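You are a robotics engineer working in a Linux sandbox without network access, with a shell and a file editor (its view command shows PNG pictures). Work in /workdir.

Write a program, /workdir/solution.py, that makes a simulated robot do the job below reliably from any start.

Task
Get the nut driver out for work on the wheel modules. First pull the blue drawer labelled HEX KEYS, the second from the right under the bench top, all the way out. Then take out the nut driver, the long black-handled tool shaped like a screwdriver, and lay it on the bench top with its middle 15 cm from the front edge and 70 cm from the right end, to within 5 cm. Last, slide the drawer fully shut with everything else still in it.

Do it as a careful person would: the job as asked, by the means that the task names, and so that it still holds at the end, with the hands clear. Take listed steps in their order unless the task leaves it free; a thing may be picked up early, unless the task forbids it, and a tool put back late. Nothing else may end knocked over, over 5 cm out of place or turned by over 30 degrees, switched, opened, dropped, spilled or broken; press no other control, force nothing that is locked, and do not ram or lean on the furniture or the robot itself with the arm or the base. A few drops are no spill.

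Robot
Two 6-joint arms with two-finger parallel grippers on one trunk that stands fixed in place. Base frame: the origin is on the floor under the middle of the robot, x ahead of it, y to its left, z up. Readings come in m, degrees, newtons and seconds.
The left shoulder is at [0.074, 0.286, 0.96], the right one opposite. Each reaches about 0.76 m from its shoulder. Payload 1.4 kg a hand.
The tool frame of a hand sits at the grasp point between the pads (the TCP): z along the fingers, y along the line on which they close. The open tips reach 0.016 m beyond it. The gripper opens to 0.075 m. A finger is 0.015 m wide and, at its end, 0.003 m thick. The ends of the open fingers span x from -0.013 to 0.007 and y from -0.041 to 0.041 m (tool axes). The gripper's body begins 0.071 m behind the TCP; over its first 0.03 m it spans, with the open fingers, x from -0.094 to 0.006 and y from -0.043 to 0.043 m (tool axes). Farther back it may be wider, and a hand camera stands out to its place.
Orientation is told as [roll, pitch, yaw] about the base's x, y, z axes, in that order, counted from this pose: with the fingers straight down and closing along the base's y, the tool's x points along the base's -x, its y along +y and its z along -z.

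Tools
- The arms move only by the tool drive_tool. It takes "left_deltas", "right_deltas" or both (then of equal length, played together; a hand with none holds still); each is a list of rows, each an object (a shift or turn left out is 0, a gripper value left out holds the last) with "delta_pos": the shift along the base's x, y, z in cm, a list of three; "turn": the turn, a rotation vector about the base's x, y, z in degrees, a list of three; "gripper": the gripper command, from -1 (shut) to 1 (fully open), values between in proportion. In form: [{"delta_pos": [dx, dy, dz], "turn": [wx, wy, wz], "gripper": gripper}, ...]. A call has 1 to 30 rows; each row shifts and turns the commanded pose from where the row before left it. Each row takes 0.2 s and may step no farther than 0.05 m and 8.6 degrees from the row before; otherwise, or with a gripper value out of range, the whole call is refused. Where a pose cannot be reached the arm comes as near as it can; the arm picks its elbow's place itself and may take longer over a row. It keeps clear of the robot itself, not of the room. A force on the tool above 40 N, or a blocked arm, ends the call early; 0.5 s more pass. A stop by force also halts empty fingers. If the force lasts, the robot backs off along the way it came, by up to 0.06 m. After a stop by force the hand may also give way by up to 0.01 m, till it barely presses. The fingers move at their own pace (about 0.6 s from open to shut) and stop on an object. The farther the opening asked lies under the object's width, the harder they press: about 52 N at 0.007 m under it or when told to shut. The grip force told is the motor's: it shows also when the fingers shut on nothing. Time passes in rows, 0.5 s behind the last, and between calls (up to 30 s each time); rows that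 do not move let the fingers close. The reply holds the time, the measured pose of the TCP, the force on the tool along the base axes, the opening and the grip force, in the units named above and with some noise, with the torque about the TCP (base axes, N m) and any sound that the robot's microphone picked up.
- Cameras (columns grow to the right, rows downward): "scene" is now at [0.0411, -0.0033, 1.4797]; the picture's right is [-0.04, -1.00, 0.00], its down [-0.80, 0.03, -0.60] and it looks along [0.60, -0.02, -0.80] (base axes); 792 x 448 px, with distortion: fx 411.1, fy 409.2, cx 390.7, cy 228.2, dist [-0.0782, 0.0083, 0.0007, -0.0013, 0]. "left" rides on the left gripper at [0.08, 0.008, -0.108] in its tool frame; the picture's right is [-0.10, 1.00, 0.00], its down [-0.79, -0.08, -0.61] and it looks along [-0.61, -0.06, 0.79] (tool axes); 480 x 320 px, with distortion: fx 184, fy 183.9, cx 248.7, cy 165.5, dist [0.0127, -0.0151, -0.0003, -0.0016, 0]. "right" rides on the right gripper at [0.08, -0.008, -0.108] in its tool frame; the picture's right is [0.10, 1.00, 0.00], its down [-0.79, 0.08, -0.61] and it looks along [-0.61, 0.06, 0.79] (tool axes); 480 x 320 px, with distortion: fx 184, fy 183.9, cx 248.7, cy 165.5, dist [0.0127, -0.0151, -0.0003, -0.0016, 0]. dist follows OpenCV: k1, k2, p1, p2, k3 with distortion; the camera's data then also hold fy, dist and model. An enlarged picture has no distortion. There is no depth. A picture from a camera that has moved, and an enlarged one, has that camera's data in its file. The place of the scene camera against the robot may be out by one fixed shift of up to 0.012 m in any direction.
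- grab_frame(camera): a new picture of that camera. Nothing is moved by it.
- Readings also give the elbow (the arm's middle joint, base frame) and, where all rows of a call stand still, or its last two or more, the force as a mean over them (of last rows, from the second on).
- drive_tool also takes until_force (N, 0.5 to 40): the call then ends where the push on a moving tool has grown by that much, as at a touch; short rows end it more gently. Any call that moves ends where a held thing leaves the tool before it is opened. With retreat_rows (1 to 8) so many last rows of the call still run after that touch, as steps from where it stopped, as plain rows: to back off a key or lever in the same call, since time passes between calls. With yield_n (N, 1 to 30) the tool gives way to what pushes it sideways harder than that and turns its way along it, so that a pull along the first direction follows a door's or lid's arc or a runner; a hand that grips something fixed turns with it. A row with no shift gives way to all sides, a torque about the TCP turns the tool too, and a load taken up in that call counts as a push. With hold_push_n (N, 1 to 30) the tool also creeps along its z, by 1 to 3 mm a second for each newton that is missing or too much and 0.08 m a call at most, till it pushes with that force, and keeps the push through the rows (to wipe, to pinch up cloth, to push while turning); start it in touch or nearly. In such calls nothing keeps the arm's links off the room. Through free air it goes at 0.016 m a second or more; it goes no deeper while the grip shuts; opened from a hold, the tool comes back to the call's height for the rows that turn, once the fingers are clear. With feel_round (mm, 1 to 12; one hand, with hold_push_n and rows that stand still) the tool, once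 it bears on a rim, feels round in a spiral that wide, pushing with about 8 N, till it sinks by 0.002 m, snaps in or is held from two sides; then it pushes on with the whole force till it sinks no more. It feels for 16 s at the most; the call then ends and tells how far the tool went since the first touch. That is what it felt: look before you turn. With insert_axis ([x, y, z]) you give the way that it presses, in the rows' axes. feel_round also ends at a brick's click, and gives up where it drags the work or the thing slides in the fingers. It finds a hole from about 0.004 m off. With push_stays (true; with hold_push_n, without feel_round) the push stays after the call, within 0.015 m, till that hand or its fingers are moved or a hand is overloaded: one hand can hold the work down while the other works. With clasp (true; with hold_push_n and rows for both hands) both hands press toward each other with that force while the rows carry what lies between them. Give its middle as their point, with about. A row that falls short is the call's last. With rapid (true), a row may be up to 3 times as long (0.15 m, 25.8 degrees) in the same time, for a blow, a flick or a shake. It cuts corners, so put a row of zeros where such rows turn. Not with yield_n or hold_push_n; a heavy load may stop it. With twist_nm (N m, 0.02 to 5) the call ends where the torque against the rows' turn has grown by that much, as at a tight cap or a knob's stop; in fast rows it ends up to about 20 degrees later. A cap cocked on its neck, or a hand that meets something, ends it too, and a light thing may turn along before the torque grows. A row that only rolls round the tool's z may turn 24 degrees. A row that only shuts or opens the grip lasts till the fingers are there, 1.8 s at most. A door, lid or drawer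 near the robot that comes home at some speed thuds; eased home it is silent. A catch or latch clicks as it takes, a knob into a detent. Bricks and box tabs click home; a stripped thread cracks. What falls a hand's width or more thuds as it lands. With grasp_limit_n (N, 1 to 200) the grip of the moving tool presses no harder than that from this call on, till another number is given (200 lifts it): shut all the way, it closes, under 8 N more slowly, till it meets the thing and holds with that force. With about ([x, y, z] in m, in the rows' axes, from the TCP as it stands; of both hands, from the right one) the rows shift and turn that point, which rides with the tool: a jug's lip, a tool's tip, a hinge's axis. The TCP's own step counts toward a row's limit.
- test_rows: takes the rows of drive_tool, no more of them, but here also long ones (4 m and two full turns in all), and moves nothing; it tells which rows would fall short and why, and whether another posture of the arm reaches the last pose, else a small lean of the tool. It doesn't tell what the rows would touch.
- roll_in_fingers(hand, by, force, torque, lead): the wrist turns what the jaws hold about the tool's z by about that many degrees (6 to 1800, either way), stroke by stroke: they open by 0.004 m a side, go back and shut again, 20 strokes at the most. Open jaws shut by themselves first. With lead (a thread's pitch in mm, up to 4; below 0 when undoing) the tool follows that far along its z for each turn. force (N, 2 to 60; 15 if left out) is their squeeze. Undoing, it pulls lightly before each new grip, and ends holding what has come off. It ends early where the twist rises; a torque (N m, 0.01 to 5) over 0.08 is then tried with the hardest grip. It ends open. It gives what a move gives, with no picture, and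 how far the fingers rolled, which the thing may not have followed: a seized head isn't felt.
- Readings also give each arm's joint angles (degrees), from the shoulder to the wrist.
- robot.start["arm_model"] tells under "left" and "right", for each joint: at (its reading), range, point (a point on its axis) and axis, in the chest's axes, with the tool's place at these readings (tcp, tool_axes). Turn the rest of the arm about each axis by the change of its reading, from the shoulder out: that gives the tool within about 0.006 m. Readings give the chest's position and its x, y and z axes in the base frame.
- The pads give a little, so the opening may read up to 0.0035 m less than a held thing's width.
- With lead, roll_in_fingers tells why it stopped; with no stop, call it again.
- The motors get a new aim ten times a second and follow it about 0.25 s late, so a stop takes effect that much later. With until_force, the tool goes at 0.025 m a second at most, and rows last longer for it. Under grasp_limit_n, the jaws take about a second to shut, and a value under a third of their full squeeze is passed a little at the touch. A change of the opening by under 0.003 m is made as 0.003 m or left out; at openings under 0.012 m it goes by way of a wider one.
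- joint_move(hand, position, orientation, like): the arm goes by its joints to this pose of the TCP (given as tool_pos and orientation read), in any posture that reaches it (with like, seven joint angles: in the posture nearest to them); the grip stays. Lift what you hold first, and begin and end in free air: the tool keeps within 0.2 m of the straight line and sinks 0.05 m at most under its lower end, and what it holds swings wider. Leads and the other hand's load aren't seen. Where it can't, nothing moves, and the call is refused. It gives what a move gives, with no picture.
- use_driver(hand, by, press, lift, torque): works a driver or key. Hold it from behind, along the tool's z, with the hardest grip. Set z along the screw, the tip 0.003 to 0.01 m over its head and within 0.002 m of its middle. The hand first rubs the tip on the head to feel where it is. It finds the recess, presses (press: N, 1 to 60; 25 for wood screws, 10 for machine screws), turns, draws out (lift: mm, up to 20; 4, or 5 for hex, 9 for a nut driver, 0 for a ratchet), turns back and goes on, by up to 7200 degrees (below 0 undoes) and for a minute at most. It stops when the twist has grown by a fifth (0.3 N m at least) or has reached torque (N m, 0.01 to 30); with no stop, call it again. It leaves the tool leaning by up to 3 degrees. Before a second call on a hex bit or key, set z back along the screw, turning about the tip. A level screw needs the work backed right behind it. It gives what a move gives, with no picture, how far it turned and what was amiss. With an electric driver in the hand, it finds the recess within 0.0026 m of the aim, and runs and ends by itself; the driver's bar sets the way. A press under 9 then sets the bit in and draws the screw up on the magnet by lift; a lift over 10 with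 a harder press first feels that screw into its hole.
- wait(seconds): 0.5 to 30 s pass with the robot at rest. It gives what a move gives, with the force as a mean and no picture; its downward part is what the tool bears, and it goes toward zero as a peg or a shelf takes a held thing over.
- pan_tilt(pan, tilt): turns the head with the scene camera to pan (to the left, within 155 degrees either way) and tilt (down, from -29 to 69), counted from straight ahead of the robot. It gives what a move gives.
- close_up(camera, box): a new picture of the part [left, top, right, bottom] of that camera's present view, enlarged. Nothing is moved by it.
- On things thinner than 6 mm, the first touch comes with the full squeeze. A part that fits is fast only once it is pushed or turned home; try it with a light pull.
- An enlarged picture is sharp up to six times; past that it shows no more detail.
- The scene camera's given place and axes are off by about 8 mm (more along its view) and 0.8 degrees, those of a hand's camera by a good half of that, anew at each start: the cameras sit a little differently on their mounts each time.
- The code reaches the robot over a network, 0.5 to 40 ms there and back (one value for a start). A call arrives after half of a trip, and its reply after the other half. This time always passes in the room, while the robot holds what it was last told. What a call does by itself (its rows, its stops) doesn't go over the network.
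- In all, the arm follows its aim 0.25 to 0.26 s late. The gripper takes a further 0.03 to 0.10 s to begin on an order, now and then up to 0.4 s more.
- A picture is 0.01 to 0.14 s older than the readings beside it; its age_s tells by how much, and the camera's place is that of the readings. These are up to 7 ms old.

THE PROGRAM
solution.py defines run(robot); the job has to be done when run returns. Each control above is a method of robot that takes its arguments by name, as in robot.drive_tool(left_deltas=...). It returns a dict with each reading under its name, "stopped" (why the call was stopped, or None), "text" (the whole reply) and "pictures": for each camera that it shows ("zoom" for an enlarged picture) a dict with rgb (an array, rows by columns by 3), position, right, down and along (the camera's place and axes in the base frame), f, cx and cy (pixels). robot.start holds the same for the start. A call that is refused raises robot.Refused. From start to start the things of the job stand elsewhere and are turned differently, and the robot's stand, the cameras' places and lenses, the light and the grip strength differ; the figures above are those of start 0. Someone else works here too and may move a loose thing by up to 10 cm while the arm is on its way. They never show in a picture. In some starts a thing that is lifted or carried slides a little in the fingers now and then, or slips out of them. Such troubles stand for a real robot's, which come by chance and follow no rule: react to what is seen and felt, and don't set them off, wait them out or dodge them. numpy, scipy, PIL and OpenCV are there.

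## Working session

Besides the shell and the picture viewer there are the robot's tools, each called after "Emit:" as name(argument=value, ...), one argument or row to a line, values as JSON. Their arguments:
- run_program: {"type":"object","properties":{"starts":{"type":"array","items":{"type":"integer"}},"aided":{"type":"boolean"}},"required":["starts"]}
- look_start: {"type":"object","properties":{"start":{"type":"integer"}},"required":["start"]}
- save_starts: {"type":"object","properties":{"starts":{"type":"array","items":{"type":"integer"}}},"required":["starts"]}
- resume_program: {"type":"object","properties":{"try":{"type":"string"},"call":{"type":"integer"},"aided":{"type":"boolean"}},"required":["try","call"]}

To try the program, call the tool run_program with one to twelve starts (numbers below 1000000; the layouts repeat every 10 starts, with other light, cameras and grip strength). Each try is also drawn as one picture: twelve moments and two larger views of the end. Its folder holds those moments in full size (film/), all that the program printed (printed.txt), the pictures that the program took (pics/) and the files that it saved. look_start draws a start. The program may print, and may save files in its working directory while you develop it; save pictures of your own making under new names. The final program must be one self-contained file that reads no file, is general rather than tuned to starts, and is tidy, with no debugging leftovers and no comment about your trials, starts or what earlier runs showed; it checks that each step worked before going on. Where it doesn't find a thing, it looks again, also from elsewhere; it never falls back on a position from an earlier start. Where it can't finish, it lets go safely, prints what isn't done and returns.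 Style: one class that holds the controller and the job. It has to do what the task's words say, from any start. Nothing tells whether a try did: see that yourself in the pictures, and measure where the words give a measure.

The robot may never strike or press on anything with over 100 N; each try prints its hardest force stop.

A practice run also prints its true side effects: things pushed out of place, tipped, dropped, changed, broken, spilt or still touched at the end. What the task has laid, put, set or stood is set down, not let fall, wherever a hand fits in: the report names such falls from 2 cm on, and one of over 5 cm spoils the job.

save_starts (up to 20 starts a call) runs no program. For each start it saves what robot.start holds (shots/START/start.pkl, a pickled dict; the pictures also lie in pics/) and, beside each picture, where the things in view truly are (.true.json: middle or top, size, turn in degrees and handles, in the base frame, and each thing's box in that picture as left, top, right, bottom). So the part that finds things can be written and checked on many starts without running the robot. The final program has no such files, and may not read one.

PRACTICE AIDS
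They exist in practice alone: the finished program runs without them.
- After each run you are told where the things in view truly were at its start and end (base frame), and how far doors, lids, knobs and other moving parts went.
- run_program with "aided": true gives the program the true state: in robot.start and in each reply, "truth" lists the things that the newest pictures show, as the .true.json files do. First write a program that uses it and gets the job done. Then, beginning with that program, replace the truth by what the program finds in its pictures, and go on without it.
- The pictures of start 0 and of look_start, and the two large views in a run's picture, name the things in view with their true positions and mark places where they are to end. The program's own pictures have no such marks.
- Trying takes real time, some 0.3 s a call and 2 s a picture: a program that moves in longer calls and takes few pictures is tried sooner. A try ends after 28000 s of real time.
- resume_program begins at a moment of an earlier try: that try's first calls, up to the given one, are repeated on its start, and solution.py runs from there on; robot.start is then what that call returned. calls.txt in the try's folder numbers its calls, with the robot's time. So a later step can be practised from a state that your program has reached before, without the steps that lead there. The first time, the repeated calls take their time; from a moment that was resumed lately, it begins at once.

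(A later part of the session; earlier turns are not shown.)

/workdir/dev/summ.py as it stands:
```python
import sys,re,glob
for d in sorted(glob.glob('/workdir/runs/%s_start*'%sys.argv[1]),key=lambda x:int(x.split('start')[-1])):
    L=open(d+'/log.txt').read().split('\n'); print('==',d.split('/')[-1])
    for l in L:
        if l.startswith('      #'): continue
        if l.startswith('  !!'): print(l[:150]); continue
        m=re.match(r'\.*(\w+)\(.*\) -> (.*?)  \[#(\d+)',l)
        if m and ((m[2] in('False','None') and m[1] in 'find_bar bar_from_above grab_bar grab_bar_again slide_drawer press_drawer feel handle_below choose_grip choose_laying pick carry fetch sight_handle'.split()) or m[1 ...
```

Emit:
run_program(
  starts=[21,22,23,25,26,28],
  aided=true,
)

```text
start 21: the program ran to its end; ended at 259 s after 193 calls; force stops 0; side effects: none; picture: runs/016_start21/film.png
truly, at the start (base frame, m): hex key drawer middle [0.778, -0.29, 0.71], slid to 0.0 (shut 0.0, open 0.4); workbench right end top [0.389, -0.629, 0.86], turned -135.0 degrees; flanged bearing middle [0.446, -0.7, 0.864], turned -55.0 degrees; flanged bearing middle [0.424, -0.742, 0.864], turned -35.0 degrees; spur gear middle [0.513, -0.654, 0.866], turned 173.0 degrees; wiring drawer middle [0.4, -0.668, 0.71], slid to 0.0 (shut 0.0, open 0.4); square tube middle [0.375, -0.848, 0.873], turned -133.0 degrees; big spur gear middle [0.594, -0.601, 0.866], turned 9.0 degrees; wash tub middle [0.516, -0.792, 0.895], turned -135.0 degrees
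truly, at the end (base frame, m): hex key drawer middle [0.778, -0.29, 0.71], slid to -0.0 (shut 0.0, open 0.4); nut driver middle [0.582, -0.391, 0.875], turned -119.0 degrees; workbench right end top [0.389, -0.629, 0.86], turned -135.0 degrees; flanged bearing middle [0.446, -0.7, 0.864], turned -55.0 degrees; flanged bearing middle [0.424, -0.742, 0.864], turned -35.0 degrees; spur gear middle [0.513, -0.654, 0.866], turned 173.0 degrees; wiring drawer middle [0.4, -0.668, 0.71], slid to 0.0 (shut 0.0, open 0.4); big spur gear middle [0.594, -0.601, 0.866], turned 9.0 degrees; square tube middle [0.375, -0.848, 0.873], turned -133.0 degrees; wash tub middle [0.516, -0.792, 0.895], turned -135.0 degrees
truly, parts that move: hex key drawer slides from 0 (shut) to 400 (open) mm: 0 at the start, 0 to 400 on the way, -0 at the end; wiring drawer slides from 0 (shut) to 400 (open) mm: 0 at the start, 0 to 0 on the way, 0 at the end; module four wheel turns from 0 (shut) to 360 (open) degrees: -0 at the start, -0 to -0 on the way, -0 at the end; module four steering fork turns from 0 (shut) to 360 (open) degrees: 42 at the start, 42 to 42 on the way, 42 at the end
Done: the nut driver lies in its place and the drawer is shut.

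start 22: the program ran to its end; ended at 312 s after 251 calls; force stops 0; side effects: none; picture: runs/016_start22/film.png
truly, at the start (base frame, m): hex key drawer middle [0.778, -0.219, 0.71], slid to 0.0 (shut 0.0, open 0.4); workbench right end top [0.389, -0.559, 0.86], turned -135.0 degrees; flanged bearing middle [0.446, -0.629, 0.864], turned -55.0 degrees; flanged bearing middle [0.424, -0.672, 0.864], turned -35.0 degrees; spur gear middle [0.513, -0.583, 0.866], turned 173.0 degrees; square tube middle [0.375, -0.778, 0.873], turned -133.0 degrees; wiring drawer middle [0.4, -0.598, 0.71], slid to 0.0 (shut 0.0, open 0.4); big spur gear middle [0.594, -0.53, 0.866], turned 9.0 degrees; wash tub middle [0.516, -0.721, 0.895], turned -135.0 degrees; insulating tape middle [0.453, -0.396, 0.698], turned -135.0 degrees; grease brush middle [0.64, -0.584, 0.864], turned -132.0 degrees
truly, at the end (base frame, m): hex key drawer middle [0.778, -0.219, 0.71], slid to -0.0 (shut 0.0, open 0.4); nut driver middle [0.583, -0.299, 0.875], turned 84.0 degrees; workbench right end top [0.389, -0.559, 0.86], turned -135.0 degrees; flanged bearing middle [0.446, -0.629, 0.864], turned -55.0 degrees; flanged bearing middle [0.424, -0.672, 0.864], turned -35.0 degrees; spur gear middle [0.513, -0.583, 0.866], turned 173.0 degrees; square tube middle [0.375, -0.778, 0.873], turned -133.0 degrees; wiring drawer middle [0.4, -0.598, 0.71], slid to 0.0 (shut 0.0, open 0.4); wash tub middle [0.516, -0.721, 0.895], turned -135.0 degrees; big spur gear middle [0.594, -0.53, 0.866], turned 9.0 degrees; grease brush middle [0.64, -0.584, 0.864], turned -132.0 degrees
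truly, parts that move: hex key drawer slides from 0 (shut) to 400 (open) mm: 0 at the start, 0 to 400 on the way, -0 at the end; wiring drawer slides from 0 (shut) to 400 (open) mm: 0 at the start, 0 to 0 on the way, 0 at the end; module four wheel turns from 0 (shut) to 360 (open) degrees: -0 at the start, -0 to -0 on the way, -0 at the end; module four steering fork turns from 0 (shut) to 360 (open) degrees: 42 at the start, 42 to 42 on the way, 42 at the end; vice jaw slides from -43 (shut) to 32 (open) mm: 0 at the start, 0 to 0 on the way, 0 at the end
Done: the nut driver lies in its place and the drawer is shut.

start 23: the program ran to its end; ended at 538 s after 417 calls; force stops 0; side effects: none; picture: runs/016_start23/film.png
truly, at the start (base frame, m): hex key drawer middle [0.849, -0.29, 0.71], slid to 0.0 (shut 0.0, open 0.4); workbench right end top [0.46, -0.629, 0.86], turned -135.0 degrees; flanged bearing middle [0.516, -0.7, 0.864], turned -55.0 degrees; flanged bearing middle [0.495, -0.742, 0.864], turned -35.0 degrees; spur gear middle [0.583, -0.654, 0.866], turned 173.0 degrees; wiring drawer middle [0.471, -0.668, 0.71], slid to 0.0 (shut 0.0, open 0.4); square tube middle [0.446, -0.848, 0.873], turned -133.0 degrees
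truly, at the end (base frame, m): hex key drawer middle [0.849, -0.29, 0.71], slid to -0.0 (shut 0.0, open 0.4); nut driver middle [0.64, -0.391, 0.875], turned 75.0 degrees; flanged bearing middle [0.516, -0.7, 0.864], turned -55.0 degrees; flanged bearing middle [0.495, -0.742, 0.864], turned -35.0 degrees; spur gear middle [0.583, -0.654, 0.866], turned 173.0 degrees; wiring drawer middle [0.471, -0.668, 0.71], slid to 0.0 (shut 0.0, open 0.4); square tube middle [0.446, -0.848, 0.873], turned -133.0 degrees
truly, parts that move: hex key drawer slides from 0 (shut) to 400 (open) mm: 0 at the start, 0 to 400 on the way, -0 at the end; wiring drawer slides from 0 (shut) to 400 (open) mm: 0 at the start, 0 to 0 on the way, 0 at the end
Not done: shutting the drawer (the drawer could not be shut).

start 25: the program ran to its end; ended at 246 s after 189 calls; force stops 0; side effects: none; picture: runs/016_start25/film.png
truly, at the start (base frame, m): hex key drawer middle [0.778, -0.219, 0.71], slid to 0.0 (shut 0.0, open 0.4); workbench right end top [0.389, -0.559, 0.86], turned -135.0 degrees; flanged bearing middle [0.446, -0.629, 0.864], turned -55.0 degrees; flanged bearing middle [0.424, -0.672, 0.864], turned -35.0 degrees; spur gear middle [0.513, -0.583, 0.866], turned 173.0 degrees; square tube middle [0.375, -0.778, 0.873], turned -133.0 degrees; wiring drawer middle [0.4, -0.598, 0.71], slid to 0.0 (shut 0.0, open 0.4); big spur gear middle [0.594, -0.53, 0.866], turned 9.0 degrees; wash tub middle [0.516, -0.721, 0.895], turned -135.0 degrees; grease brush middle [0.64, -0.584, 0.864], turned -132.0 degrees
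truly, at the end (base frame, m): hex key drawer middle [0.778, -0.219, 0.71], slid to -0.0 (shut 0.0, open 0.4); nut driver middle [0.589, -0.293, 0.875], turned 49.0 degrees; workbench right end top [0.389, -0.559, 0.86], turned -135.0 degrees; flanged bearing middle [0.446, -0.629, 0.864], turned -55.0 degrees; flanged bearing middle [0.424, -0.672, 0.864], turned -35.0 degrees; spur gear middle [0.513, -0.583, 0.866], turned 173.0 degrees; square tube middle [0.375, -0.778, 0.873], turned -133.0 degrees; wiring drawer middle [0.4, -0.598, 0.71], slid to 0.0 (shut 0.0, open 0.4); big spur gear middle [0.594, -0.53, 0.866], turned 9.0 degrees; wash tub middle [0.516, -0.721, 0.895], turned -135.0 degrees; grease brush middle [0.64, -0.584, 0.864], turned -132.0 degrees
truly, parts that move: hex key drawer slides from 0 (shut) to 400 (open) mm: 0 at the start, 0 to 400 on the way, -0 at the end; wiring drawer slides from 0 (shut) to 400 (open) mm: 0 at the start, 0 to 0 on the way, 0 at the end; module four wheel turns from 0 (shut) to 360 (open) degrees: -0 at the start, -0 to -0 on the way, -0 at the end
Done: the nut driver lies in its place and the drawer is shut.

start 26: the program ran to its end; ended at 329 s after 243 calls; force stops 0; side effects: none; picture: runs/016_start26/film.png
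truly, at the start (base frame, m): hex key drawer middle [0.814, -0.255, 0.71], slid to 0.0 (shut 0.0, open 0.4); workbench right end top [0.424, -0.594, 0.86], turned -135.0 degrees; flanged bearing middle [0.481, -0.665, 0.864], turned -55.0 degrees; flanged bearing middle [0.46, -0.707, 0.864], turned -35.0 degrees; spur gear middle [0.548, -0.619, 0.866], turned 173.0 degrees; wiring drawer middle [0.435, -0.633, 0.71], slid to 0.0 (shut 0.0, open 0.4); square tube middle [0.41, -0.813, 0.873], turned -133.0 degrees; big spur gear middle [0.629, -0.566, 0.866], turned 9.0 degrees; wash tub middle [0.552, -0.756, 0.895], turned -135.0 degrees
truly, at the end (base frame, m): hex key drawer middle [0.814, -0.255, 0.71], slid to -0.0 (shut 0.0, open 0.4); nut driver middle [0.618, -0.34, 0.875], turned -90.0 degrees; workbench right end top [0.424, -0.594, 0.86], turned -135.0 degrees; flanged bearing middle [0.481, -0.665, 0.864], turned -55.0 degrees; flanged bearing middle [0.46, -0.707, 0.864], turned -35.0 degrees; spur gear middle [0.548, -0.619, 0.866], turned 173.0 degrees; wiring drawer middle [0.435, -0.633, 0.71], slid to 0.0 (shut 0.0, open 0.4); square tube middle [0.41, -0.813, 0.873], turned -133.0 degrees; big spur gear middle [0.629, -0.566, 0.866], turned 9.0 degrees; wash tub middle [0.552, -0.756, 0.895], turned -135.0 degrees
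truly, parts that move: hex key drawer slides from 0 (shut) to 400 (open) mm: 0 at the start, 0 to 400 on the way, -0 at the end; wiring drawer slides from 0 (shut) to 400 (open) mm: 0 at the start, 0 to 0 on the way, 0 at the end
Done: the nut driver lies in its place and the drawer is shut.

start 28: the program ran to its end; ended at 241 s after 179 calls; force stops 0; side effects: none; picture: runs/016_start28/film.png
truly, at the start (base frame, m): hex key drawer middle [0.814, -0.255, 0.71], slid to 0.0 (shut 0.0, open 0.4); workbench right end top [0.424, -0.594, 0.86], turned -135.0 degrees; flanged bearing middle [0.481, -0.665, 0.864], turned -55.0 degrees; flanged bearing middle [0.46, -0.707, 0.864], turned -35.0 degrees; spur gear middle [0.548, -0.619, 0.866], turned 173.0 degrees; wiring drawer middle [0.435, -0.633, 0.71], slid to 0.0 (shut 0.0, open 0.4); square tube middle [0.41, -0.813, 0.873], turned -133.0 degrees; big spur gear middle [0.629, -0.566, 0.866], turned 9.0 degrees; wash tub middle [0.552, -0.756, 0.895], turned -135.0 degrees
truly, at the end (base frame, m): hex key drawer middle [0.814, -0.255, 0.71], slid to -0.0 (shut 0.0, open 0.4); nut driver middle [0.616, -0.328, 0.875], turned 46.0 degrees; flanged bearing middle [0.481, -0.665, 0.864], turned -55.0 degrees; flanged bearing middle [0.46, -0.707, 0.864], turned -35.0 degrees; spur gear middle [0.548, -0.619, 0.866], turned 173.0 degrees; wiring drawer middle [0.435, -0.633, 0.71], slid to 0.0 (shut 0.0, open 0.4); square tube middle [0.41, -0.813, 0.873], turned -133.0 degrees; big spur gear middle [0.629, -0.566, 0.866], turned 9.0 degrees; wash tub middle [0.552, -0.756, 0.895], turned -135.0 degrees
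truly, parts that move: hex key drawer slides from 0 (shut) to 400 (open) mm: 0 at the start, 0 to 400 on the way, -0 at the end; wiring drawer slides from 0 (shut) to 400 (open) mm: 0 at the start, 0 to 0 on the way, 0 at the end
Done: the nut driver lies in its place and the drawer is shut.
```

```bash
cd /workdir; python3 dev/summ.py 016; grep -v '^      ' runs/016_start23/log.txt | grep -E 'out|see_drawer|press_drawer|feel|eye|bar_from' | cut -c1-220
```

```text
== 016_start21
   choose_grip (-1,20,0) #66
   choose_laying ([-0.502 -0.865  0.   ],10) #68
== 016_start22
   choose_grip (-1,20,-5) #65
   choose_laying ([0.009 1.    0.   ],-20) #67
   choose_grip (1,0,-25) #116
   choose_laying ([0.009 1.    0.   ],-20) #118
   feel False #181
== 016_start23
   feel False #31
   choose_grip (1,10,-15) #67
   choose_laying ([0.262 0.965 0.   ],-30) #69
  !! #174 heard: thud 
   feel False #182
   press_drawer False #186
   feel False #228
   press_drawer False #232
   feel False #274
   press_drawer False #278
   feel False #320
   press_drawer False #324
   feel False #363
   press_drawer False #367
   feel False #409
   press_drawer False #413
== 016_start25
   choose_grip (-1,0,10) #71
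   choose_laying ([0.7   0.714 0.   ],-25) #73
== 016_start26
   choose_grip (-1,0,10) #66
   choose_laying ([-0.003 -1.     0.   ],25) #68
  !! #88 stopped in row 12 (right hand): the held thing left the tool; the commanded pose is now the measured one | stopped
   carry False #88
   fetch False #91
   choose_grip (-1,0,0) #95
   choose_laying ([-0.003 -1.     0.   ],25) #97
   pick None #109
   fetch False #113
   choose_grip (-1,0,0) #117
   choose_laying ([-0.003 -1.     0.   ],25) #119
  !! #223 heard: thud 
== 016_start28
   choose_grip (-1,0,15) #65
   choose_laying ([0.697 0.717 0.   ],-30) #67
eye [0. 0. 0.] corner [ 0.046 -0.738  0.   ] yaw -45.20490181842139 goal [ 0.649 -0.351  0.875]
.bar_from_above([ 0.671 -0.097  0.724],0.150,0.030) -> [ 0.638 -0.124  0.724]  [#14 0.2s]
.bar_from_above([ 0.638 -0.124  0.724],0.050,0.050) -> [ 0.673 -0.117  0.724]  [#16 0.2s]
eye [0.    0.    0.035] corner [ 0.048 -0.775  0.   ] yaw -45.20490181842139 goal [ 0.651 -0.388  0.875]
..feel(left,[ 0.662 -0.667 -0.342],0.070) -> False  [#31 0.0s]
.feel(left,[-0.705  0.71  -0.   ],0.060,0.002) -> True  [#58 0.1s]
..bar_from_above([0.391 0.167 0.724],0.040,0.050) -> [0.387 0.16  0.724]  [#65 0.1s]
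.see_drawer(0.400) -> [0.387 0.16  0.724]  [#65 0.1s]
out 0.3977922373924892
...feel(right,[ 0.303  0.057 -0.951],0.050) -> True  [#90 0.1s]
...feel(right,[-0. -0. -1.],0.070) -> True  [#108 0.1s]
lay_out_driver() -> None  [#115 4.4s]
..bar_from_above([0.391 0.167 0.724],0.040,0.050) -> [0.387 0.16  0.724]  [#117 0.2s]
.see_drawer(0.400) -> [0.387 0.16  0.724]  [#117 0.2s]
out 0.3977923427104262
..bar_from_above([ 0.666 -0.11   0.724],0.040,0.050) -> [ 0.658 -0.107  0.724]  [#134 0.2s]
.see_drawer(0.010) -> [ 0.658 -0.107  0.724]  [#134 0.2s]
out 0.017077854465874898
..feel(right,[ 0.705 -0.71   0.   ],0.087,0.002) -> False  [#182 0.2s]
.press_drawer() -> False  [#186 0.8s]
..bar_from_above([ 0.666 -0.11   0.724],0.040,0.050) -> [ 0.67  -0.119  0.724]  [#188 0.2s]
.see_drawer(0.010) -> [ 0.67  -0.119  0.724]  [#188 0.2s]
out 0.00032975551915076853
..feel(right,[ 0.705 -0.71   0.   ],0.070,0.002) -> False  [#228 0.2s]
.press_drawer() -> False  [#232 0.7s]
..bar_from_above([ 0.666 -0.11   0.724],0.040,0.050) -> [ 0.67  -0.119  0.724]  [#234 0.2s]
.see_drawer(0.010) -> [ 0.67  -0.119  0.724]  [#234 0.2s]
out 0.00032975551915076853
..feel(right,[ 0.705 -0.71   0.   ],0.070,0.002) -> False  [#274 0.2s]
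.press_drawer() -> False  [#278 0.8s]
..bar_from_above([ 0.666 -0.11   0.724],0.040,0.050) -> [ 0.67  -0.119  0.724]  [#280 0.2s]
.see_drawer(0.010) -> [ 0.67  -0.119  0.724]  [#280 0.2s]
out 0.00032975551915076853
..feel(right,[ 0.705 -0.71   0.   ],0.070,0.002) -> False  [#320 0.2s]
.press_drawer() -> False  [#324 0.8s]
..bar_from_above([ 0.666 -0.11   0.724],0.040,0.050) -> [ 0.675 -0.12   0.724]  [#326 0.2s]
.see_drawer(0.010) -> [ 0.675 -0.12   0.724]  [#326 0.2s]
out -0.004232335678627436
..feel(right,[ 0.705 -0.71   0.   ],0.066,0.002) -> False  [#363 0.2s]
.press_drawer() -> False  [#367 0.7s]
..bar_from_above([ 0.666 -0.11   0.724],0.040,0.050) -> [ 0.67  -0.119  0.724]  [#369 0.2s]
.see_drawer(0.010) -> [ 0.67  -0.119  0.724]  [#369 0.2s]
out 0.00032975551915076853
..feel(right,[ 0.705 -0.71   0.   ],0.070,0.002) -> False  [#409 0.2s]
.press_drawer() -> False  [#413 0.7s]
..bar_from_above([ 0.666 -0.11   0.724],0.040,0.050) -> [ 0.67  -0.119  0.724]  [#415 0.2s]
.see_drawer(0.010) -> [ 0.67  -0.119  0.724]  [#415 0.2s]
out 0.00032975551915076853
```

```bash
cd /workdir; awk '/#134 close_up/,/#234 close/' runs/016_start23/log.txt | grep -v 'truth' | cut -c1-170; echo; awk '/press_drawer/{exit} {a[NR]=$0} END{for(i=NR-36;i<=NR;i++)print a[i]}' runs/016_start22/log.txt | cut -c1-170
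```

```text
      #134 close_up {'camera': 'scene', 'box': [316, 154, 464, 302]}
...find_bar({pic},[ 0.666 -0.11   0.724],0.040,0.050) -> [ 0.661 -0.107  0.721]  [#134 0.2s]
..bar_from_above([ 0.666 -0.11   0.724],0.040,0.050) -> [ 0.658 -0.107  0.724]  [#134 0.2s]
.see_drawer(0.010) -> [ 0.658 -0.107  0.724]  [#134 0.2s]
out 0.017077854465874898
      #135 t196.2 r n1 [0.253, -0.4807, 1.0197] [-11.2, -11.7, 1.1] F [2.7, -0.6, 1.2] g 0.0 q [-36  -8   0 103  69  92 -36]
      #136 t200.7 r n19 [0.4821, -0.1691, 0.9137] [-71.0, -7.1, 63.8] F [-0.6, -2.1, 1.8] g 0.0 q [ 38  27   0 122 -23 147 -51]
      #137 t202.9 r n8 [0.5048, -0.1794, 0.7714] [-71.1, -6.7, 63.5] F [-2.5, -0.4, 4.0] g 0.0 q [ 35  56   0 117 -49 144 -55]
      #138 t204.9 r n7 [0.5633, -0.1947, 0.7418] [-71.2, -7.0, 63.5] F [-5.7, -1.7, 4.2] g 0.0 q [ 29  66   0 102 -50 139 -60]
      #139 t205.8 r n2 [0.5641, -0.1958, 0.7421] [-71.2, -7.0, 63.5] F [-1.8, -0.6, 2.4] g 0.0 q [ 29  66   0 102 -50 139 -60]
      #140 t206.8 r n2 [0.5657, -0.1968, 0.7421] [-71.2, -7.0, 63.5] F [-4.0, 0.3, 3.7] g 0.0 q [ 28  67   0 102 -50 139 -60]
      #141 t207.7 r n2 [0.5671, -0.1988, 0.7424] [-71.2, -6.9, 63.5] F [-2.8, -0.3, 3.4] g 0.0 q [ 28  67   0 102 -50 139 -60]
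      #142 t208.7 r n2 [0.5689, -0.1997, 0.7426] [-71.2, -6.9, 63.5] F [-2.7, -0.1, 3.5] g 0.0 q [ 28  67   0 102 -50 138 -60]
      #143 t209.6 r n2 [0.57, -0.2006, 0.7427] [-71.2, -7.0, 63.5] F [-3.5, -0.9, 3.1] g 0.0 q [ 28  67   0 102 -50 138 -60]
      #144 t210.6 r n2 [0.5715, -0.2026, 0.7419] [-71.1, -6.9, 63.5] F [-2.3, -0.9, 3.4] g 0.0 q [ 27  67   0 101 -50 138 -61]
      #145 t211.5 r n2 [0.5722, -0.2037, 0.7421] [-71.1, -6.8, 63.5] F [-3.2, 0.1, 2.2] g 0.0 q [ 27  67   0 101 -50 138 -61]
      #146 t212.5 r n2 [0.5746, -0.2055, 0.7426] [-71.1, -6.9, 63.5] F [-2.1, 0.3, 1.5] g 0.0 q [ 27  67   0 101 -50 138 -61]
      #147 t213.4 r n2 [0.5751, -0.2066, 0.7422] [-71.1, -6.8, 63.5] F [-2.6, -0.6, 3.8] g 0.0 q [ 27  67   0 101 -50 137 -61]
      #148 t214.4 r n2 [0.5767, -0.2084, 0.7414] [-71.1, -6.8, 63.5] F [-2.8, -0.8, 3.0] g 0.0 q [ 26  67   0 101 -50 137 -61]
      #149 t215.3 r n2 [0.5784, -0.2099, 0.7419] [-71.1, -6.8, 63.5] F [-2.2, -1.0, 3.4] g 0.0 q [ 26  67   0 100 -50 137 -62]
      #150 t216.3 r n2 [0.5801, -0.211, 0.7429] [-71.1, -6.8, 63.5] F [-3.4, 0.0, 2.9] g 0.0 q [ 26  67   0 100 -50 137 -62]
      #151 t217.2 r n2 [0.582, -0.212, 0.7423] [-71.1, -6.9, 63.5] F [-2.7, 0.0, 3.1] g 0.0 q [ 26  68   0 100 -50 136 -62]
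      #152 t218.2 r n2 [0.5827, -0.2134, 0.7423] [-71.1, -6.8, 63.5] F [-2.3, -0.7, 3.6] g 0.0 q [ 26  68   0 100 -50 136 -62]
      #153 t219.1 r n2 [0.5843, -0.2144, 0.742] [-71.1, -6.8, 63.5] F [-3.0, -0.2, 2.5] g 0.0 q [ 25  68   0 100 -50 136 -62]
      #154 t220.1 r n2 [0.5852, -0.2165, 0.7418] [-71.0, -6.8, 63.5] F [-3.7, -0.7, 2.8] g 0.0 q [ 25  68   0 100 -50 136 -62]
      #155 t221.0 r n2 [0.5853, -0.2166, 0.7417] [-71.0, -6.7, 63.5] F [-4.9, -0.7, 3.2] g 0.0 q [ 25  68   0 100 -50 136 -62]
      #156 t222.0 r n2 [0.5856, -0.2167, 0.7414] [-71.0, -6.5, 63.6] F [-7.1, 0.4, 4.5] g 0.0 q [ 25  68   0  99 -50 136 -63]
      #157 t222.9 r n2 [0.5857, -0.2168, 0.7414] [-71.0, -6.4, 63.6] F [-6.9, -0.5, 4.1] g 0.0 q [ 25  68   0  99 -50 136 -63]
      #158 t223.9 r n2 [0.5858, -0.2163, 0.741] [-71.0, -6.4, 63.7] F [-10.2, 0.7, 7.3] g 0.0 q [ 25  68   0  99 -50 136 -63]
      #159 t224.8 r n2 [0.5863, -0.2162, 0.7407] [-71.0, -6.2, 63.7] F [-10.0, 0.5, 4.9] g 0.0 q [ 25  68   0  99 -50 136 -63]
      #160 t225.8 r n2 [0.5868, -0.2164, 0.7404] [-71.0, -6.1, 63.8] F [-9.1, 3.0, 4.4] g 0.0 q [ 25  68   0  99 -50 136 -63]
      #161 t226.7 r n2 [0.5872, -0.2163, 0.7401] [-71.0, -6.0, 63.9] F [-8.9, 3.0, 3.7] g 0.0 q [ 25  68   0  99 -50 136 -63]
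      #162 t227.7 r n2 [0.5875, -0.2166, 0.7401] [-71.0, -5.9, 63.9] F [-11.0, 2.4, 5.9] g 0.0 q [ 25  68   0  99 -50 136 -63]
      #163 t228.6 r n2 [0.5887, -0.2164, 0.7394] [-70.9, -5.7, 64.0] F [-11.2, 3.3, 5.3] g 0.0 q [ 25  68   0  98 -49 135 -64]
      #164 t229.6 r n2 [0.5891, -0.2164, 0.7392] [-70.9, -5.7, 64.1] F [-9.4, 5.0, 3.0] g 0.0 q [ 25  68   0  98 -49 135 -64]
      #165 t230.5 r n2 [0.5898, -0.2168, 0.7387] [-70.9, -5.6, 64.2] F [-11.0, 4.0, 5.1] g 0.0 q [ 25  69   0  98 -49 135 -64]
      #166 t231.5 r n2 [0.5908, -0.2171, 0.7384] [-70.8, -5.4, 64.2] F [-12.4, 4.5, 4.8] g 0.0 q [ 25  69   0  98 -49 135 -64]
      #167 t232.4 r n2 [0.592, -0.2182, 0.7383] [-70.8, -5.4, 64.4] F [-13.0, 3.8, 4.8] g 0.0 q [ 24  69   0  98 -49 135 -64]
      #168 t233.4 r n2 [0.5934, -0.2194, 0.7379] [-70.7, -5.4, 64.3] F [-15.2, 3.3, 8.1] g 0.0 q [ 24  69   0  98 -49 135 -64]
      #169 t234.3 r n2 [0.5948, -0.2206, 0.738] [-70.7, -5.4, 64.3] F [-13.4, 4.0, 6.3] g 0.0 q [ 24  69   0  97 -49 134 -64]
      #170 t235.3 r n2 [0.5965, -0.2221, 0.7381] [-70.6, -5.4, 64.3] F [-13.6, 4.0, 5.1] g 0.0 q [ 24  69   0  97 -49 134 -64]
      #171 t236.2 r n2 [0.5972, -0.2231, 0.7381] [-70.6, -5.4, 64.2] F [-12.4, 4.9, 5.0] g 0.0 q [ 24  69   0  97 -49 134 -64]
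      #172 t237.2 r n2 [0.5996, -0.2247, 0.7377] [-70.6, -5.4, 64.4] F [-10.8, 5.0, 4.9] g 0.0 q [ 23  69   0  96 -48 134 -65]
      #173 t238.1 r n2 [0.6004, -0.2256, 0.7377] [-70.6, -5.5, 64.3] F [-12.4, 4.6, 5.3] g 0.0 q [ 23  69   0  96 -48 134 -65]
      #174 t239.1 r n2 [0.6019, -0.2274, 0.7376] [-70.6, -5.5, 64.3] F [-12.6, 4.2, 5.1] g 0.0 q [ 23  70   0  96 -48 133 -65]
  !! #174 heard: thud 
      #175 t240.0 r n2 [0.6024, -0.2277, 0.7374] [-70.6, -5.5, 64.3] F [-13.5, 3.7, 5.3] g 0.0 q [ 23  70   0  96 -48 133 -65]
      #176 t240.9 r n2 [0.6033, -0.2275, 0.7367] [-70.5, -5.2, 64.4] F [-16.2, 4.0, 7.1] g 0.0 q [ 23  70   0  96 -48 133 -65]
      #177 t241.9 r n2 [0.6036, -0.2276, 0.7365] [-70.5, -5.1, 64.4] F [-18.2, 4.6, 8.4] g 0.0 q [ 23  70   0  95 -48 133 -65]
      #178 t242.8 r n2 [0.6037, -0.2276, 0.7365] [-70.5, -5.0, 64.5] F [-16.6, 6.4, 7.3] g 0.0 q [ 23  70   0  95 -48 133 -65]
      #179 t243.8 r n2 [0.6038, -0.2274, 0.7362] [-70.5, -4.8, 64.5] F [-17.9, 6.3, 6.9] g 0.0 q [ 23  70   0  95 -48 133 -66]
      #180 t244.8 r n2 [0.6041, -0.2273, 0.7358] [-70.3, -4.5, 64.5] F [-19.1, 6.2, 8.2] g 0.0 q [ 23  70   0  95 -48 133 -66]
      #181 t245.7 r n2 [0.6048, -0.2272, 0.7355] [-70.3, -4.4, 64.6] F [-18.6, 7.2, 6.6] g 0.0 q [ 23  70   0  95 -48 133 -66]
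      #182 t246.7 r n2 [0.6049, -0.2272, 0.7351] [-70.2, -4.3, 64.6] F [-20.5, 7.6, 8.6] g 0.0 q [ 23  70   0  95 -47 133 -66]
..feel(right,[ 0.705 -0.71   0.   ],0.087,0.002) -> False  [#182 0.2s]
      #183 t248.6 r n7 [0.568, -0.2041, 0.7316] [-70.3, -5.7, 63.7] F [2.5, 0.6, -4.1] g 0.0 q [ 27  68   0 101 -50 138 -61]
      #184 t251.7 r n12 [0.569, -0.2025, 0.9459] [-70.3, -5.8, 63.8] F [-1.2, -1.9, -3.5] g 0.0 q [ 28  32   0 105 -18 138 -61]
      #185 t256.1 r n19 [0.2516, -0.4791, 1.0174] [-11.2, -11.2, 1.5] F [-1.2, 1.3, -4.2] g 0.0 q [-36  -9   0 104  69  92 -37]
..park(right) -> None  [#185 0.2s]
      #186 t257.5 r n1 [0.2515, -0.4789, 1.0179] [-11.3, -11.3, 1.3] F [1.7, 1.0, -0.5] g 0.0747 q [-36  -9   0 104  69  92 -36]
.press_drawer() -> False  [#186 0.8s]
      #188 close_up {'camera': 'scene', 'box': [316, 154, 464, 302]}
...find_bar({pic},[ 0.666 -0.11   0.724],0.040,0.050) -> [ 0.666 -0.119  0.728]  [#188 0.2s]
..bar_from_above([ 0.666 -0.11   0.724],0.040,0.050) -> [ 0.67  -0.119  0.724]  [#188 0.2s]
.see_drawer(0.010) -> [ 0.67  -0.119  0.724]  [#188 0.2s]
out 0.00032975551915076853
      #189 t259.9 r n1 [0.2513, -0.4786, 1.0184] [-11.2, -11.4, 1.3] F [2.3, 0.8, 0.1] g 0.0 q [-36  -9   0 104  69  92 -36]
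      #190 t264.4 r n19 [0.4938, -0.1797, 0.9134] [-70.9, -7.3, 63.7] F [0.0, -1.4, 4.0] g 0.0 q [ 36  28   0 121 -25 145 -53]
      #191 t266.6 r n8 [0.5163, -0.1902, 0.7719] [-71.1, -6.9, 63.5] F [-3.2, -0.4, 4.6] g 0.0 q [ 33  57   0 116 -51 142 -56]
      #192 t268.6 r n7 [0.575, -0.2072, 0.7426] [-71.4, -7.4, 63.5] F [-4.5, -1.0, 3.2] g 0.0 q [ 27  67   0 101 -51 137 -61]
      #193 t269.5 r n2 [0.5762, -0.2086, 0.7426] [-71.4, -7.4, 63.5] F [-5.5, -0.8, 4.8] g 0.0 q [ 26  67   0 101 -51 137 -61]
      #194 t270.5 r n2 [0.5774, -0.2099, 0.7431] [-71.5, -7.4, 63.5] F [-3.6, 0.5, 2.2] g 0.0 q [ 26  67   0 101 -51 137 -61]
      #195 t271.4 r n2 [0.5785, -0.2112, 0.7434] [-71.4, -7.4, 63.5] F [-2.7, -0.2, 3.7] g 0.0 q [ 26  67   0 101 -51 137 -62]
      #196 t272.4 r n2 [0.5807, -0.2124, 0.7426] [-71.4, -7.4, 63.6] F [-2.8, -0.2, 3.6] g 0.0 q [ 26  67   0 101 -51 136 -62]
      #197 t273.3 r n2 [0.5811, -0.2139, 0.7425] [-71.4, -7.3, 63.6] F [-2.2, -0.5, 2.4] g 0.0 q [ 26  67   0 101 -51 136 -62]
      #198 t274.3 r n2 [0.5826, -0.2159, 0.7425] [-71.3, -7.3, 63.5] F [-1.3, 1.4, 0.2] g 0.0 q [ 25  67   0 100 -51 136 -62]
      #199 t275.2 r n2 [0.5841, -0.2166, 0.7429] [-71.4, -7.3, 63.5] F [-3.5, -0.5, 2.6] g 0.0 q [ 25  68   0 100 -51 136 -62]
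      #200 t276.2 r n2 [0.5855, -0.2184, 0.7427] [-71.4, -7.3, 63.5] F [-2.9, -0.4, 4.3] g 0.0 q [ 25  68   0 100 -51 136 -62]
      #201 t277.1 r n2 [0.5872, -0.2191, 0.7426] [-71.4, -7.4, 63.5] F [-3.5, -0.9, 3.6] g 0.0 q [ 25  68   0 100 -51 135 -62]
      #202 t278.1 r n2 [0.588, -0.2205, 0.7425] [-71.4, -7.4, 63.5] F [-4.5, -1.3, 3.9] g 0.0 q [ 24  68   0 100 -51 135 -63]
      #203 t279.0 r n2 [0.5891, -0.2223, 0.7419] [-71.3, -7.3, 63.5] F [-3.1, -0.8, 2.9] g 0.0 q [ 24  68   0 100 -51 135 -63]
      #204 t280.0 r n2 [0.5916, -0.2228, 0.7429] [-71.5, -7.5, 63.5] F [-2.9, -0.7, 3.2] g 0.0 q [ 24  68   0  99 -51 135 -63]
      #205 t280.9 r n2 [0.5935, -0.2257, 0.7428] [-71.4, -7.4, 63.5] F [-2.8, -2.4, 3.6] g 0.0 q [ 24  68   0  99 -51 134 -63]
      #206 t281.9 r n2 [0.5941, -0.2272, 0.7427] [-71.4, -7.4, 63.5] F [-2.0, 0.0, 2.8] g 0.0 q [ 23  68   0  99 -51 134 -63]
      #207 t282.8 r n2 [0.5962, -0.2282, 0.7434] [-71.5, -7.5, 63.5] F [-3.4, -0.8, 3.3] g 0.0 q [ 23  68   0  98 -51 134 -63]
      #208 t283.8 r n2 [0.5973, -0.2296, 0.743] [-71.5, -7.4, 63.5] F [-5.4, -0.6, 4.1] g 0.0 q [ 23  68   0  98 -51 134 -64]
      #209 t284.7 r n2 [0.5982, -0.2298, 0.7429] [-71.5, -7.4, 63.6] F [-4.4, -0.3, 4.0] g 0.0 q [ 23  68   0  98 -51 134 -64]
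      #210 t285.7 r n2 [0.5983, -0.2299, 0.7428] [-71.4, -7.3, 63.6] F [-4.6, 0.4, 4.1] g 0.0 q [ 23  68   0  98 -50 134 -64]
      #211 t286.6 r n2 [0.5986, -0.23, 0.7425] [-71.4, -7.1, 63.7] F [-7.4, -0.6, 5.0] g 0.0 q [ 23  68   0  98 -50 134 -64]
      #212 t287.6 r n2 [0.5987, -0.2301, 0.7425] [-71.4, -7.0, 63.7] F [-7.5, 0.0, 3.8] g 0.0 q [ 23  69   0  98 -50 134 -64]
      #213 t288.5 r n2 [0.5991, -0.2297, 0.7417] [-71.3, -6.8, 63.8] F [-8.4, 2.1, 4.2] g 0.0 q [ 23  69   0  98 -50 134 -64]
      #214 t289.5 r n2 [0.5993, -0.2297, 0.7414] [-71.3, -6.7, 63.9] F [-10.7, 1.5, 5.3] g 0.0 q [ 23  69   0  97 -50 134 -64]
      #215 t290.4 r n2 [0.5998, -0.2295, 0.741] [-71.3, -6.6, 63.9] F [-10.2, 1.8, 5.5] g 0.0 q [ 23  69   0  97 -50 134 -64]
      #216 t291.4 r n2 [0.6001, -0.2296, 0.7409] [-71.2, -6.4, 64.0] F [-9.8, 2.8, 5.9] g 0.0 q [ 23  69   0  97 -50 133 -64]
      #217 t292.3 r n2 [0.6004, -0.2294, 0.7404] [-71.1, -6.2, 64.0] F [-11.8, 2.8, 5.6] g 0.0 q [ 23  69   0  97 -50 133 -65]
      #218 t293.3 r n2 [0.6005, -0.2294, 0.7402] [-71.1, -6.1, 64.1] F [-13.8, 3.9, 6.9] g 0.0 q [ 23  69   0  97 -50 133 -65]
      #219 t294.2 r n2 [0.6007, -0.2294, 0.74] [-71.1, -6.0, 64.1] F [-13.9, 3.7, 7.6] g 0.0 q [ 23  69   0  97 -50 133 -65]
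      #220 t295.2 r n2 [0.6016, -0.2286, 0.7392] [-71.0, -5.8, 64.2] F [-14.3, 3.4, 6.7] g 0.0 q [ 23  69   0  96 -49 133 -65]
      #221 t296.1 r n2 [0.602, -0.2285, 0.7389] [-70.9, -5.6, 64.2] F [-15.4, 5.3, 6.9] g 0.0 q [ 23  69   0  96 -49 133 -65]
      #222 t297.1 r n2 [0.6022, -0.2286, 0.7385] [-70.9, -5.4, 64.3] F [-15.7, 5.5, 6.8] g 0.0 q [ 23  70   0  96 -49 133 -65]
      #223 t298.0 r n2 [0.6029, -0.228, 0.7379] [-70.8, -5.3, 64.4] F [-15.6, 6.1, 6.7] g 0.0 q [ 23  70   0  96 -49 133 -65]
      #224 t299.0 r n2 [0.6034, -0.2279, 0.7372] [-70.6, -5.0, 64.5] F [-18.1, 5.1, 8.1] g 0.0 q [ 23  70   0  96 -48 133 -66]
      #225 t299.9 r n2 [0.6037, -0.2279, 0.737] [-70.6, -4.9, 64.5] F [-18.9, 6.5, 8.9] g 0.0 q [ 23  70   0  96 -48 133 -66]
      #226 t300.9 r n2 [0.6039, -0.2279, 0.7368] [-70.6, -4.8, 64.5] F [-18.7, 6.5, 7.8] g 0.0 q [ 23  70   0  95 -48 133 -66]
      #227 t301.8 r n2 [0.604, -0.228, 0.7365] [-70.5, -4.7, 64.5] F [-20.6, 7.2, 9.4] g 0.0 q [ 23  70   0  95 -48 133 -66]
      #228 t302.8 r n2 [0.6042, -0.2279, 0.7362] [-70.5, -4.5, 64.6] F [-21.2, 8.1, 10.0] g 0.0 q [ 23  70   0  95 -48 133 -66]
..feel(right,[ 0.705 -0.71   0.   ],0.070,0.002) -> False  [#228 0.2s]
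      #229 t304.8 r n7 [0.568, -0.2051, 0.7304] [-70.4, -6.0, 63.7] F [3.0, 0.6, -2.5] g 0.0 q [ 27  68   0 101 -50 138 -61]
      #230 t307.9 r n12 [0.5682, -0.2039, 0.9446] [-70.4, -6.0, 63.7] F [0.1, 0.3, -2.4] g 0.0 q [ 27  32   0 106 -18 138 -61]
      #231 t312.3 r n19 [0.2504, -0.4786, 1.0165] [-11.0, -10.9, 1.3] F [-0.4, -0.4, -2.3] g 0.0 q [-36  -9   0 104  69  92 -36]
..park(right) -> None  [#231 0.2s]
      #232 t313.5 r n1 [0.25, -0.478, 1.0175] [-10.9, -11.3, 1.2] F [1.3, -0.1, -1.0] g 0.0749 q [-36  -9   0 104  69  92 -36]
.press_drawer() -> False  [#232 0.7s]
      #234 close_up {'camera': 'scene', 'box': [316, 154, 464, 302]}

      #214 t272.4 r n2 [0.5056, -0.1381, 0.7388] [-71.2, -5.4, 64.8] F [-9.5, 4.6, 5.3] g 0.0 q [ 40  65   0 107 -45 147 -52]
      #215 t273.3 r n2 [0.507, -0.1392, 0.7386] [-71.3, -5.6, 64.9] F [-10.5, 5.2, 4.6] g 0.0 q [ 39  65   0 107 -45 147 -53]
      #216 t274.3 r n2 [0.5078, -0.1396, 0.7385] [-71.2, -5.4, 65.0] F [-9.6, 5.8, 4.5] g 0.0 q [ 39  65   0 107 -45 147 -53]
      #217 t275.2 r n2 [0.5093, -0.1412, 0.7382] [-71.1, -5.5, 65.0] F [-11.4, 5.2, 5.7] g 0.0 q [ 39  65   0 107 -46 147 -53]
      #218 t276.1 r n2 [0.5109, -0.1427, 0.7383] [-71.1, -5.4, 65.1] F [-11.0, 4.2, 4.8] g 0.0 q [ 39  65   0 107 -46 146 -53]
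      #219 t277.0 r n2 [0.512, -0.1437, 0.7384] [-71.1, -5.5, 65.1] F [-10.1, 6.1, 4.7] g 0.0 q [ 38  65   0 107 -46 146 -54]
      #220 t278.0 r n2 [0.5133, -0.1452, 0.7384] [-71.0, -5.5, 65.1] F [-11.0, 5.1, 4.5] g 0.0 q [ 38  65   0 107 -46 146 -54]
      #221 t278.9 r n2 [0.5148, -0.1465, 0.7383] [-71.1, -5.5, 65.1] F [-11.6, 4.7, 5.5] g 0.0 q [ 38  65   0 106 -46 146 -54]
      #222 t279.8 r n2 [0.516, -0.1481, 0.7382] [-71.1, -5.5, 65.0] F [-10.3, 5.1, 4.8] g 0.0 q [ 38  65   0 106 -47 146 -54]
      #223 t280.7 r n2 [0.5178, -0.1494, 0.7381] [-71.1, -5.4, 65.0] F [-12.1, 4.1, 4.9] g 0.0 q [ 37  65   0 106 -47 145 -55]
      #224 t281.7 r n2 [0.5187, -0.1504, 0.7381] [-71.0, -5.5, 65.0] F [-9.9, 5.0, 4.4] g 0.0 q [ 37  65   0 106 -47 145 -55]
      #225 t282.6 r n2 [0.5206, -0.1517, 0.7378] [-71.1, -5.5, 65.1] F [-10.7, 3.7, 5.3] g 0.0 q [ 37  65   0 106 -47 145 -55]
      #226 t283.5 r n2 [0.5215, -0.1527, 0.7379] [-71.0, -5.4, 65.2] F [-11.2, 4.0, 5.2] g 0.0 q [ 37  65   0 106 -47 145 -55]
      #227 t284.4 r n2 [0.524, -0.1549, 0.7374] [-71.1, -5.6, 65.1] F [-11.8, 3.7, 6.6] g 0.0 q [ 36  66   0 106 -48 144 -56]
      #228 t285.4 r n2 [0.5245, -0.1553, 0.7375] [-71.0, -5.6, 65.1] F [-11.2, 4.6, 4.1] g 0.0 q [ 36  66   0 106 -48 144 -56]
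      #229 t286.3 r n2 [0.526, -0.1569, 0.7374] [-71.0, -5.6, 65.1] F [-10.9, 4.5, 4.4] g 0.0 q [ 36  66   0 106 -48 144 -56]
      #230 t287.2 r n2 [0.5278, -0.1582, 0.7372] [-71.0, -5.5, 65.0] F [-10.3, 5.0, 4.5] g 0.0 q [ 36  66   0 106 -48 144 -56]
      #231 t288.1 r n2 [0.528, -0.1583, 0.7371] [-71.0, -5.4, 65.1] F [-13.1, 4.5, 5.9] g 0.0 q [ 35  66   0 106 -48 144 -56]
      #232 t289.0 r n2 [0.5281, -0.1584, 0.7371] [-71.0, -5.2, 65.2] F [-13.1, 5.5, 5.2] g 0.0 q [ 35  66   0 106 -48 144 -57]
      #233 t290.0 r n2 [0.5283, -0.1585, 0.7369] [-70.9, -5.1, 65.3] F [-14.1, 7.0, 5.9] g 0.0 q [ 35  66   0 106 -48 144 -57]
      #234 t290.9 r n2 [0.5282, -0.1585, 0.7369] [-70.9, -5.0, 65.3] F [-13.5, 7.4, 5.9] g 0.0 q [ 35  66   0 106 -48 144 -57]
      #235 t291.8 r n2 [0.5284, -0.1586, 0.7366] [-70.9, -4.7, 65.5] F [-16.9, 7.0, 6.5] g 0.0 q [ 35  66   0 105 -48 144 -57]
      #236 t292.7 r n2 [0.5286, -0.1586, 0.7365] [-70.8, -4.6, 65.6] F [-16.2, 7.2, 6.0] g 0.0 q [ 35  66   0 105 -48 143 -57]
      #237 t293.7 r n2 [0.5292, -0.1582, 0.7364] [-70.8, -4.5, 65.7] F [-16.7, 7.9, 6.7] g 0.0 q [ 35  66   0 105 -48 143 -58]
      #238 t294.6 r n2 [0.5295, -0.158, 0.7356] [-70.7, -4.5, 66.0] F [-17.9, 8.7, 7.1] g 0.0 q [ 35  66   0 105 -48 143 -58]
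      #239 t295.5 r n2 [0.53, -0.1578, 0.7351] [-70.6, -4.4, 66.2] F [-18.1, 8.7, 6.9] g 0.0 q [ 35  66   0 105 -48 143 -58]
      #240 t296.4 r n2 [0.5307, -0.1576, 0.7347] [-70.5, -4.2, 66.3] F [-19.2, 8.2, 7.7] g 0.0 q [ 35  66   0 105 -48 143 -58]
      #241 t297.3 r n2 [0.5312, -0.1574, 0.7343] [-70.5, -4.1, 66.5] F [-19.4, 9.5, 7.4] g 0.0 q [ 35  66   0 105 -48 142 -58]
      #242 t298.3 r n2 [0.5314, -0.157, 0.7338] [-70.4, -4.1, 66.6] F [-20.9, 9.6, 7.0] g 0.0 q [ 35  66   0 105 -48 142 -58]
      #243 t299.2 r n2 [0.532, -0.157, 0.733] [-70.3, -3.9, 66.8] F [-21.9, 10.0, 7.1] g 0.0 q [ 35  66   0 105 -48 142 -59]
..feel(right,[ 0.7   -0.714  0.   ],0.101,0.002) -> True  [#243 0.3s]
      #244 t301.1 r n7 [0.5015, -0.1403, 0.7291] [-70.7, -6.1, 63.7] F [1.5, 0.3, -3.5] g 0.0 q [ 40  66   0 106 -44 148 -50]
      #245 t304.2 r n12 [0.5023, -0.1405, 0.9448] [-70.6, -5.8, 63.6] F [1.0, -0.2, -2.4] g 0.0 q [ 40  29   0 109  -9 148 -50]
      #246 t308.8 r n20 [0.2502, -0.4817, 1.0158] [-11.5, -11.2, 1.3] F [1.5, -1.3, -1.5] g 0.0 q [-36  -9   0 105  68  92 -37]
..park(right) -> None  [#246 0.2s]
      #247 t309.9 r n1 [0.2495, -0.4806, 1.0155] [-10.9, -11.2, 1.3] F [0.2, -0.7, -1.5] g 0.0742 q [-37  -9   0 105  69  92 -37]
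```

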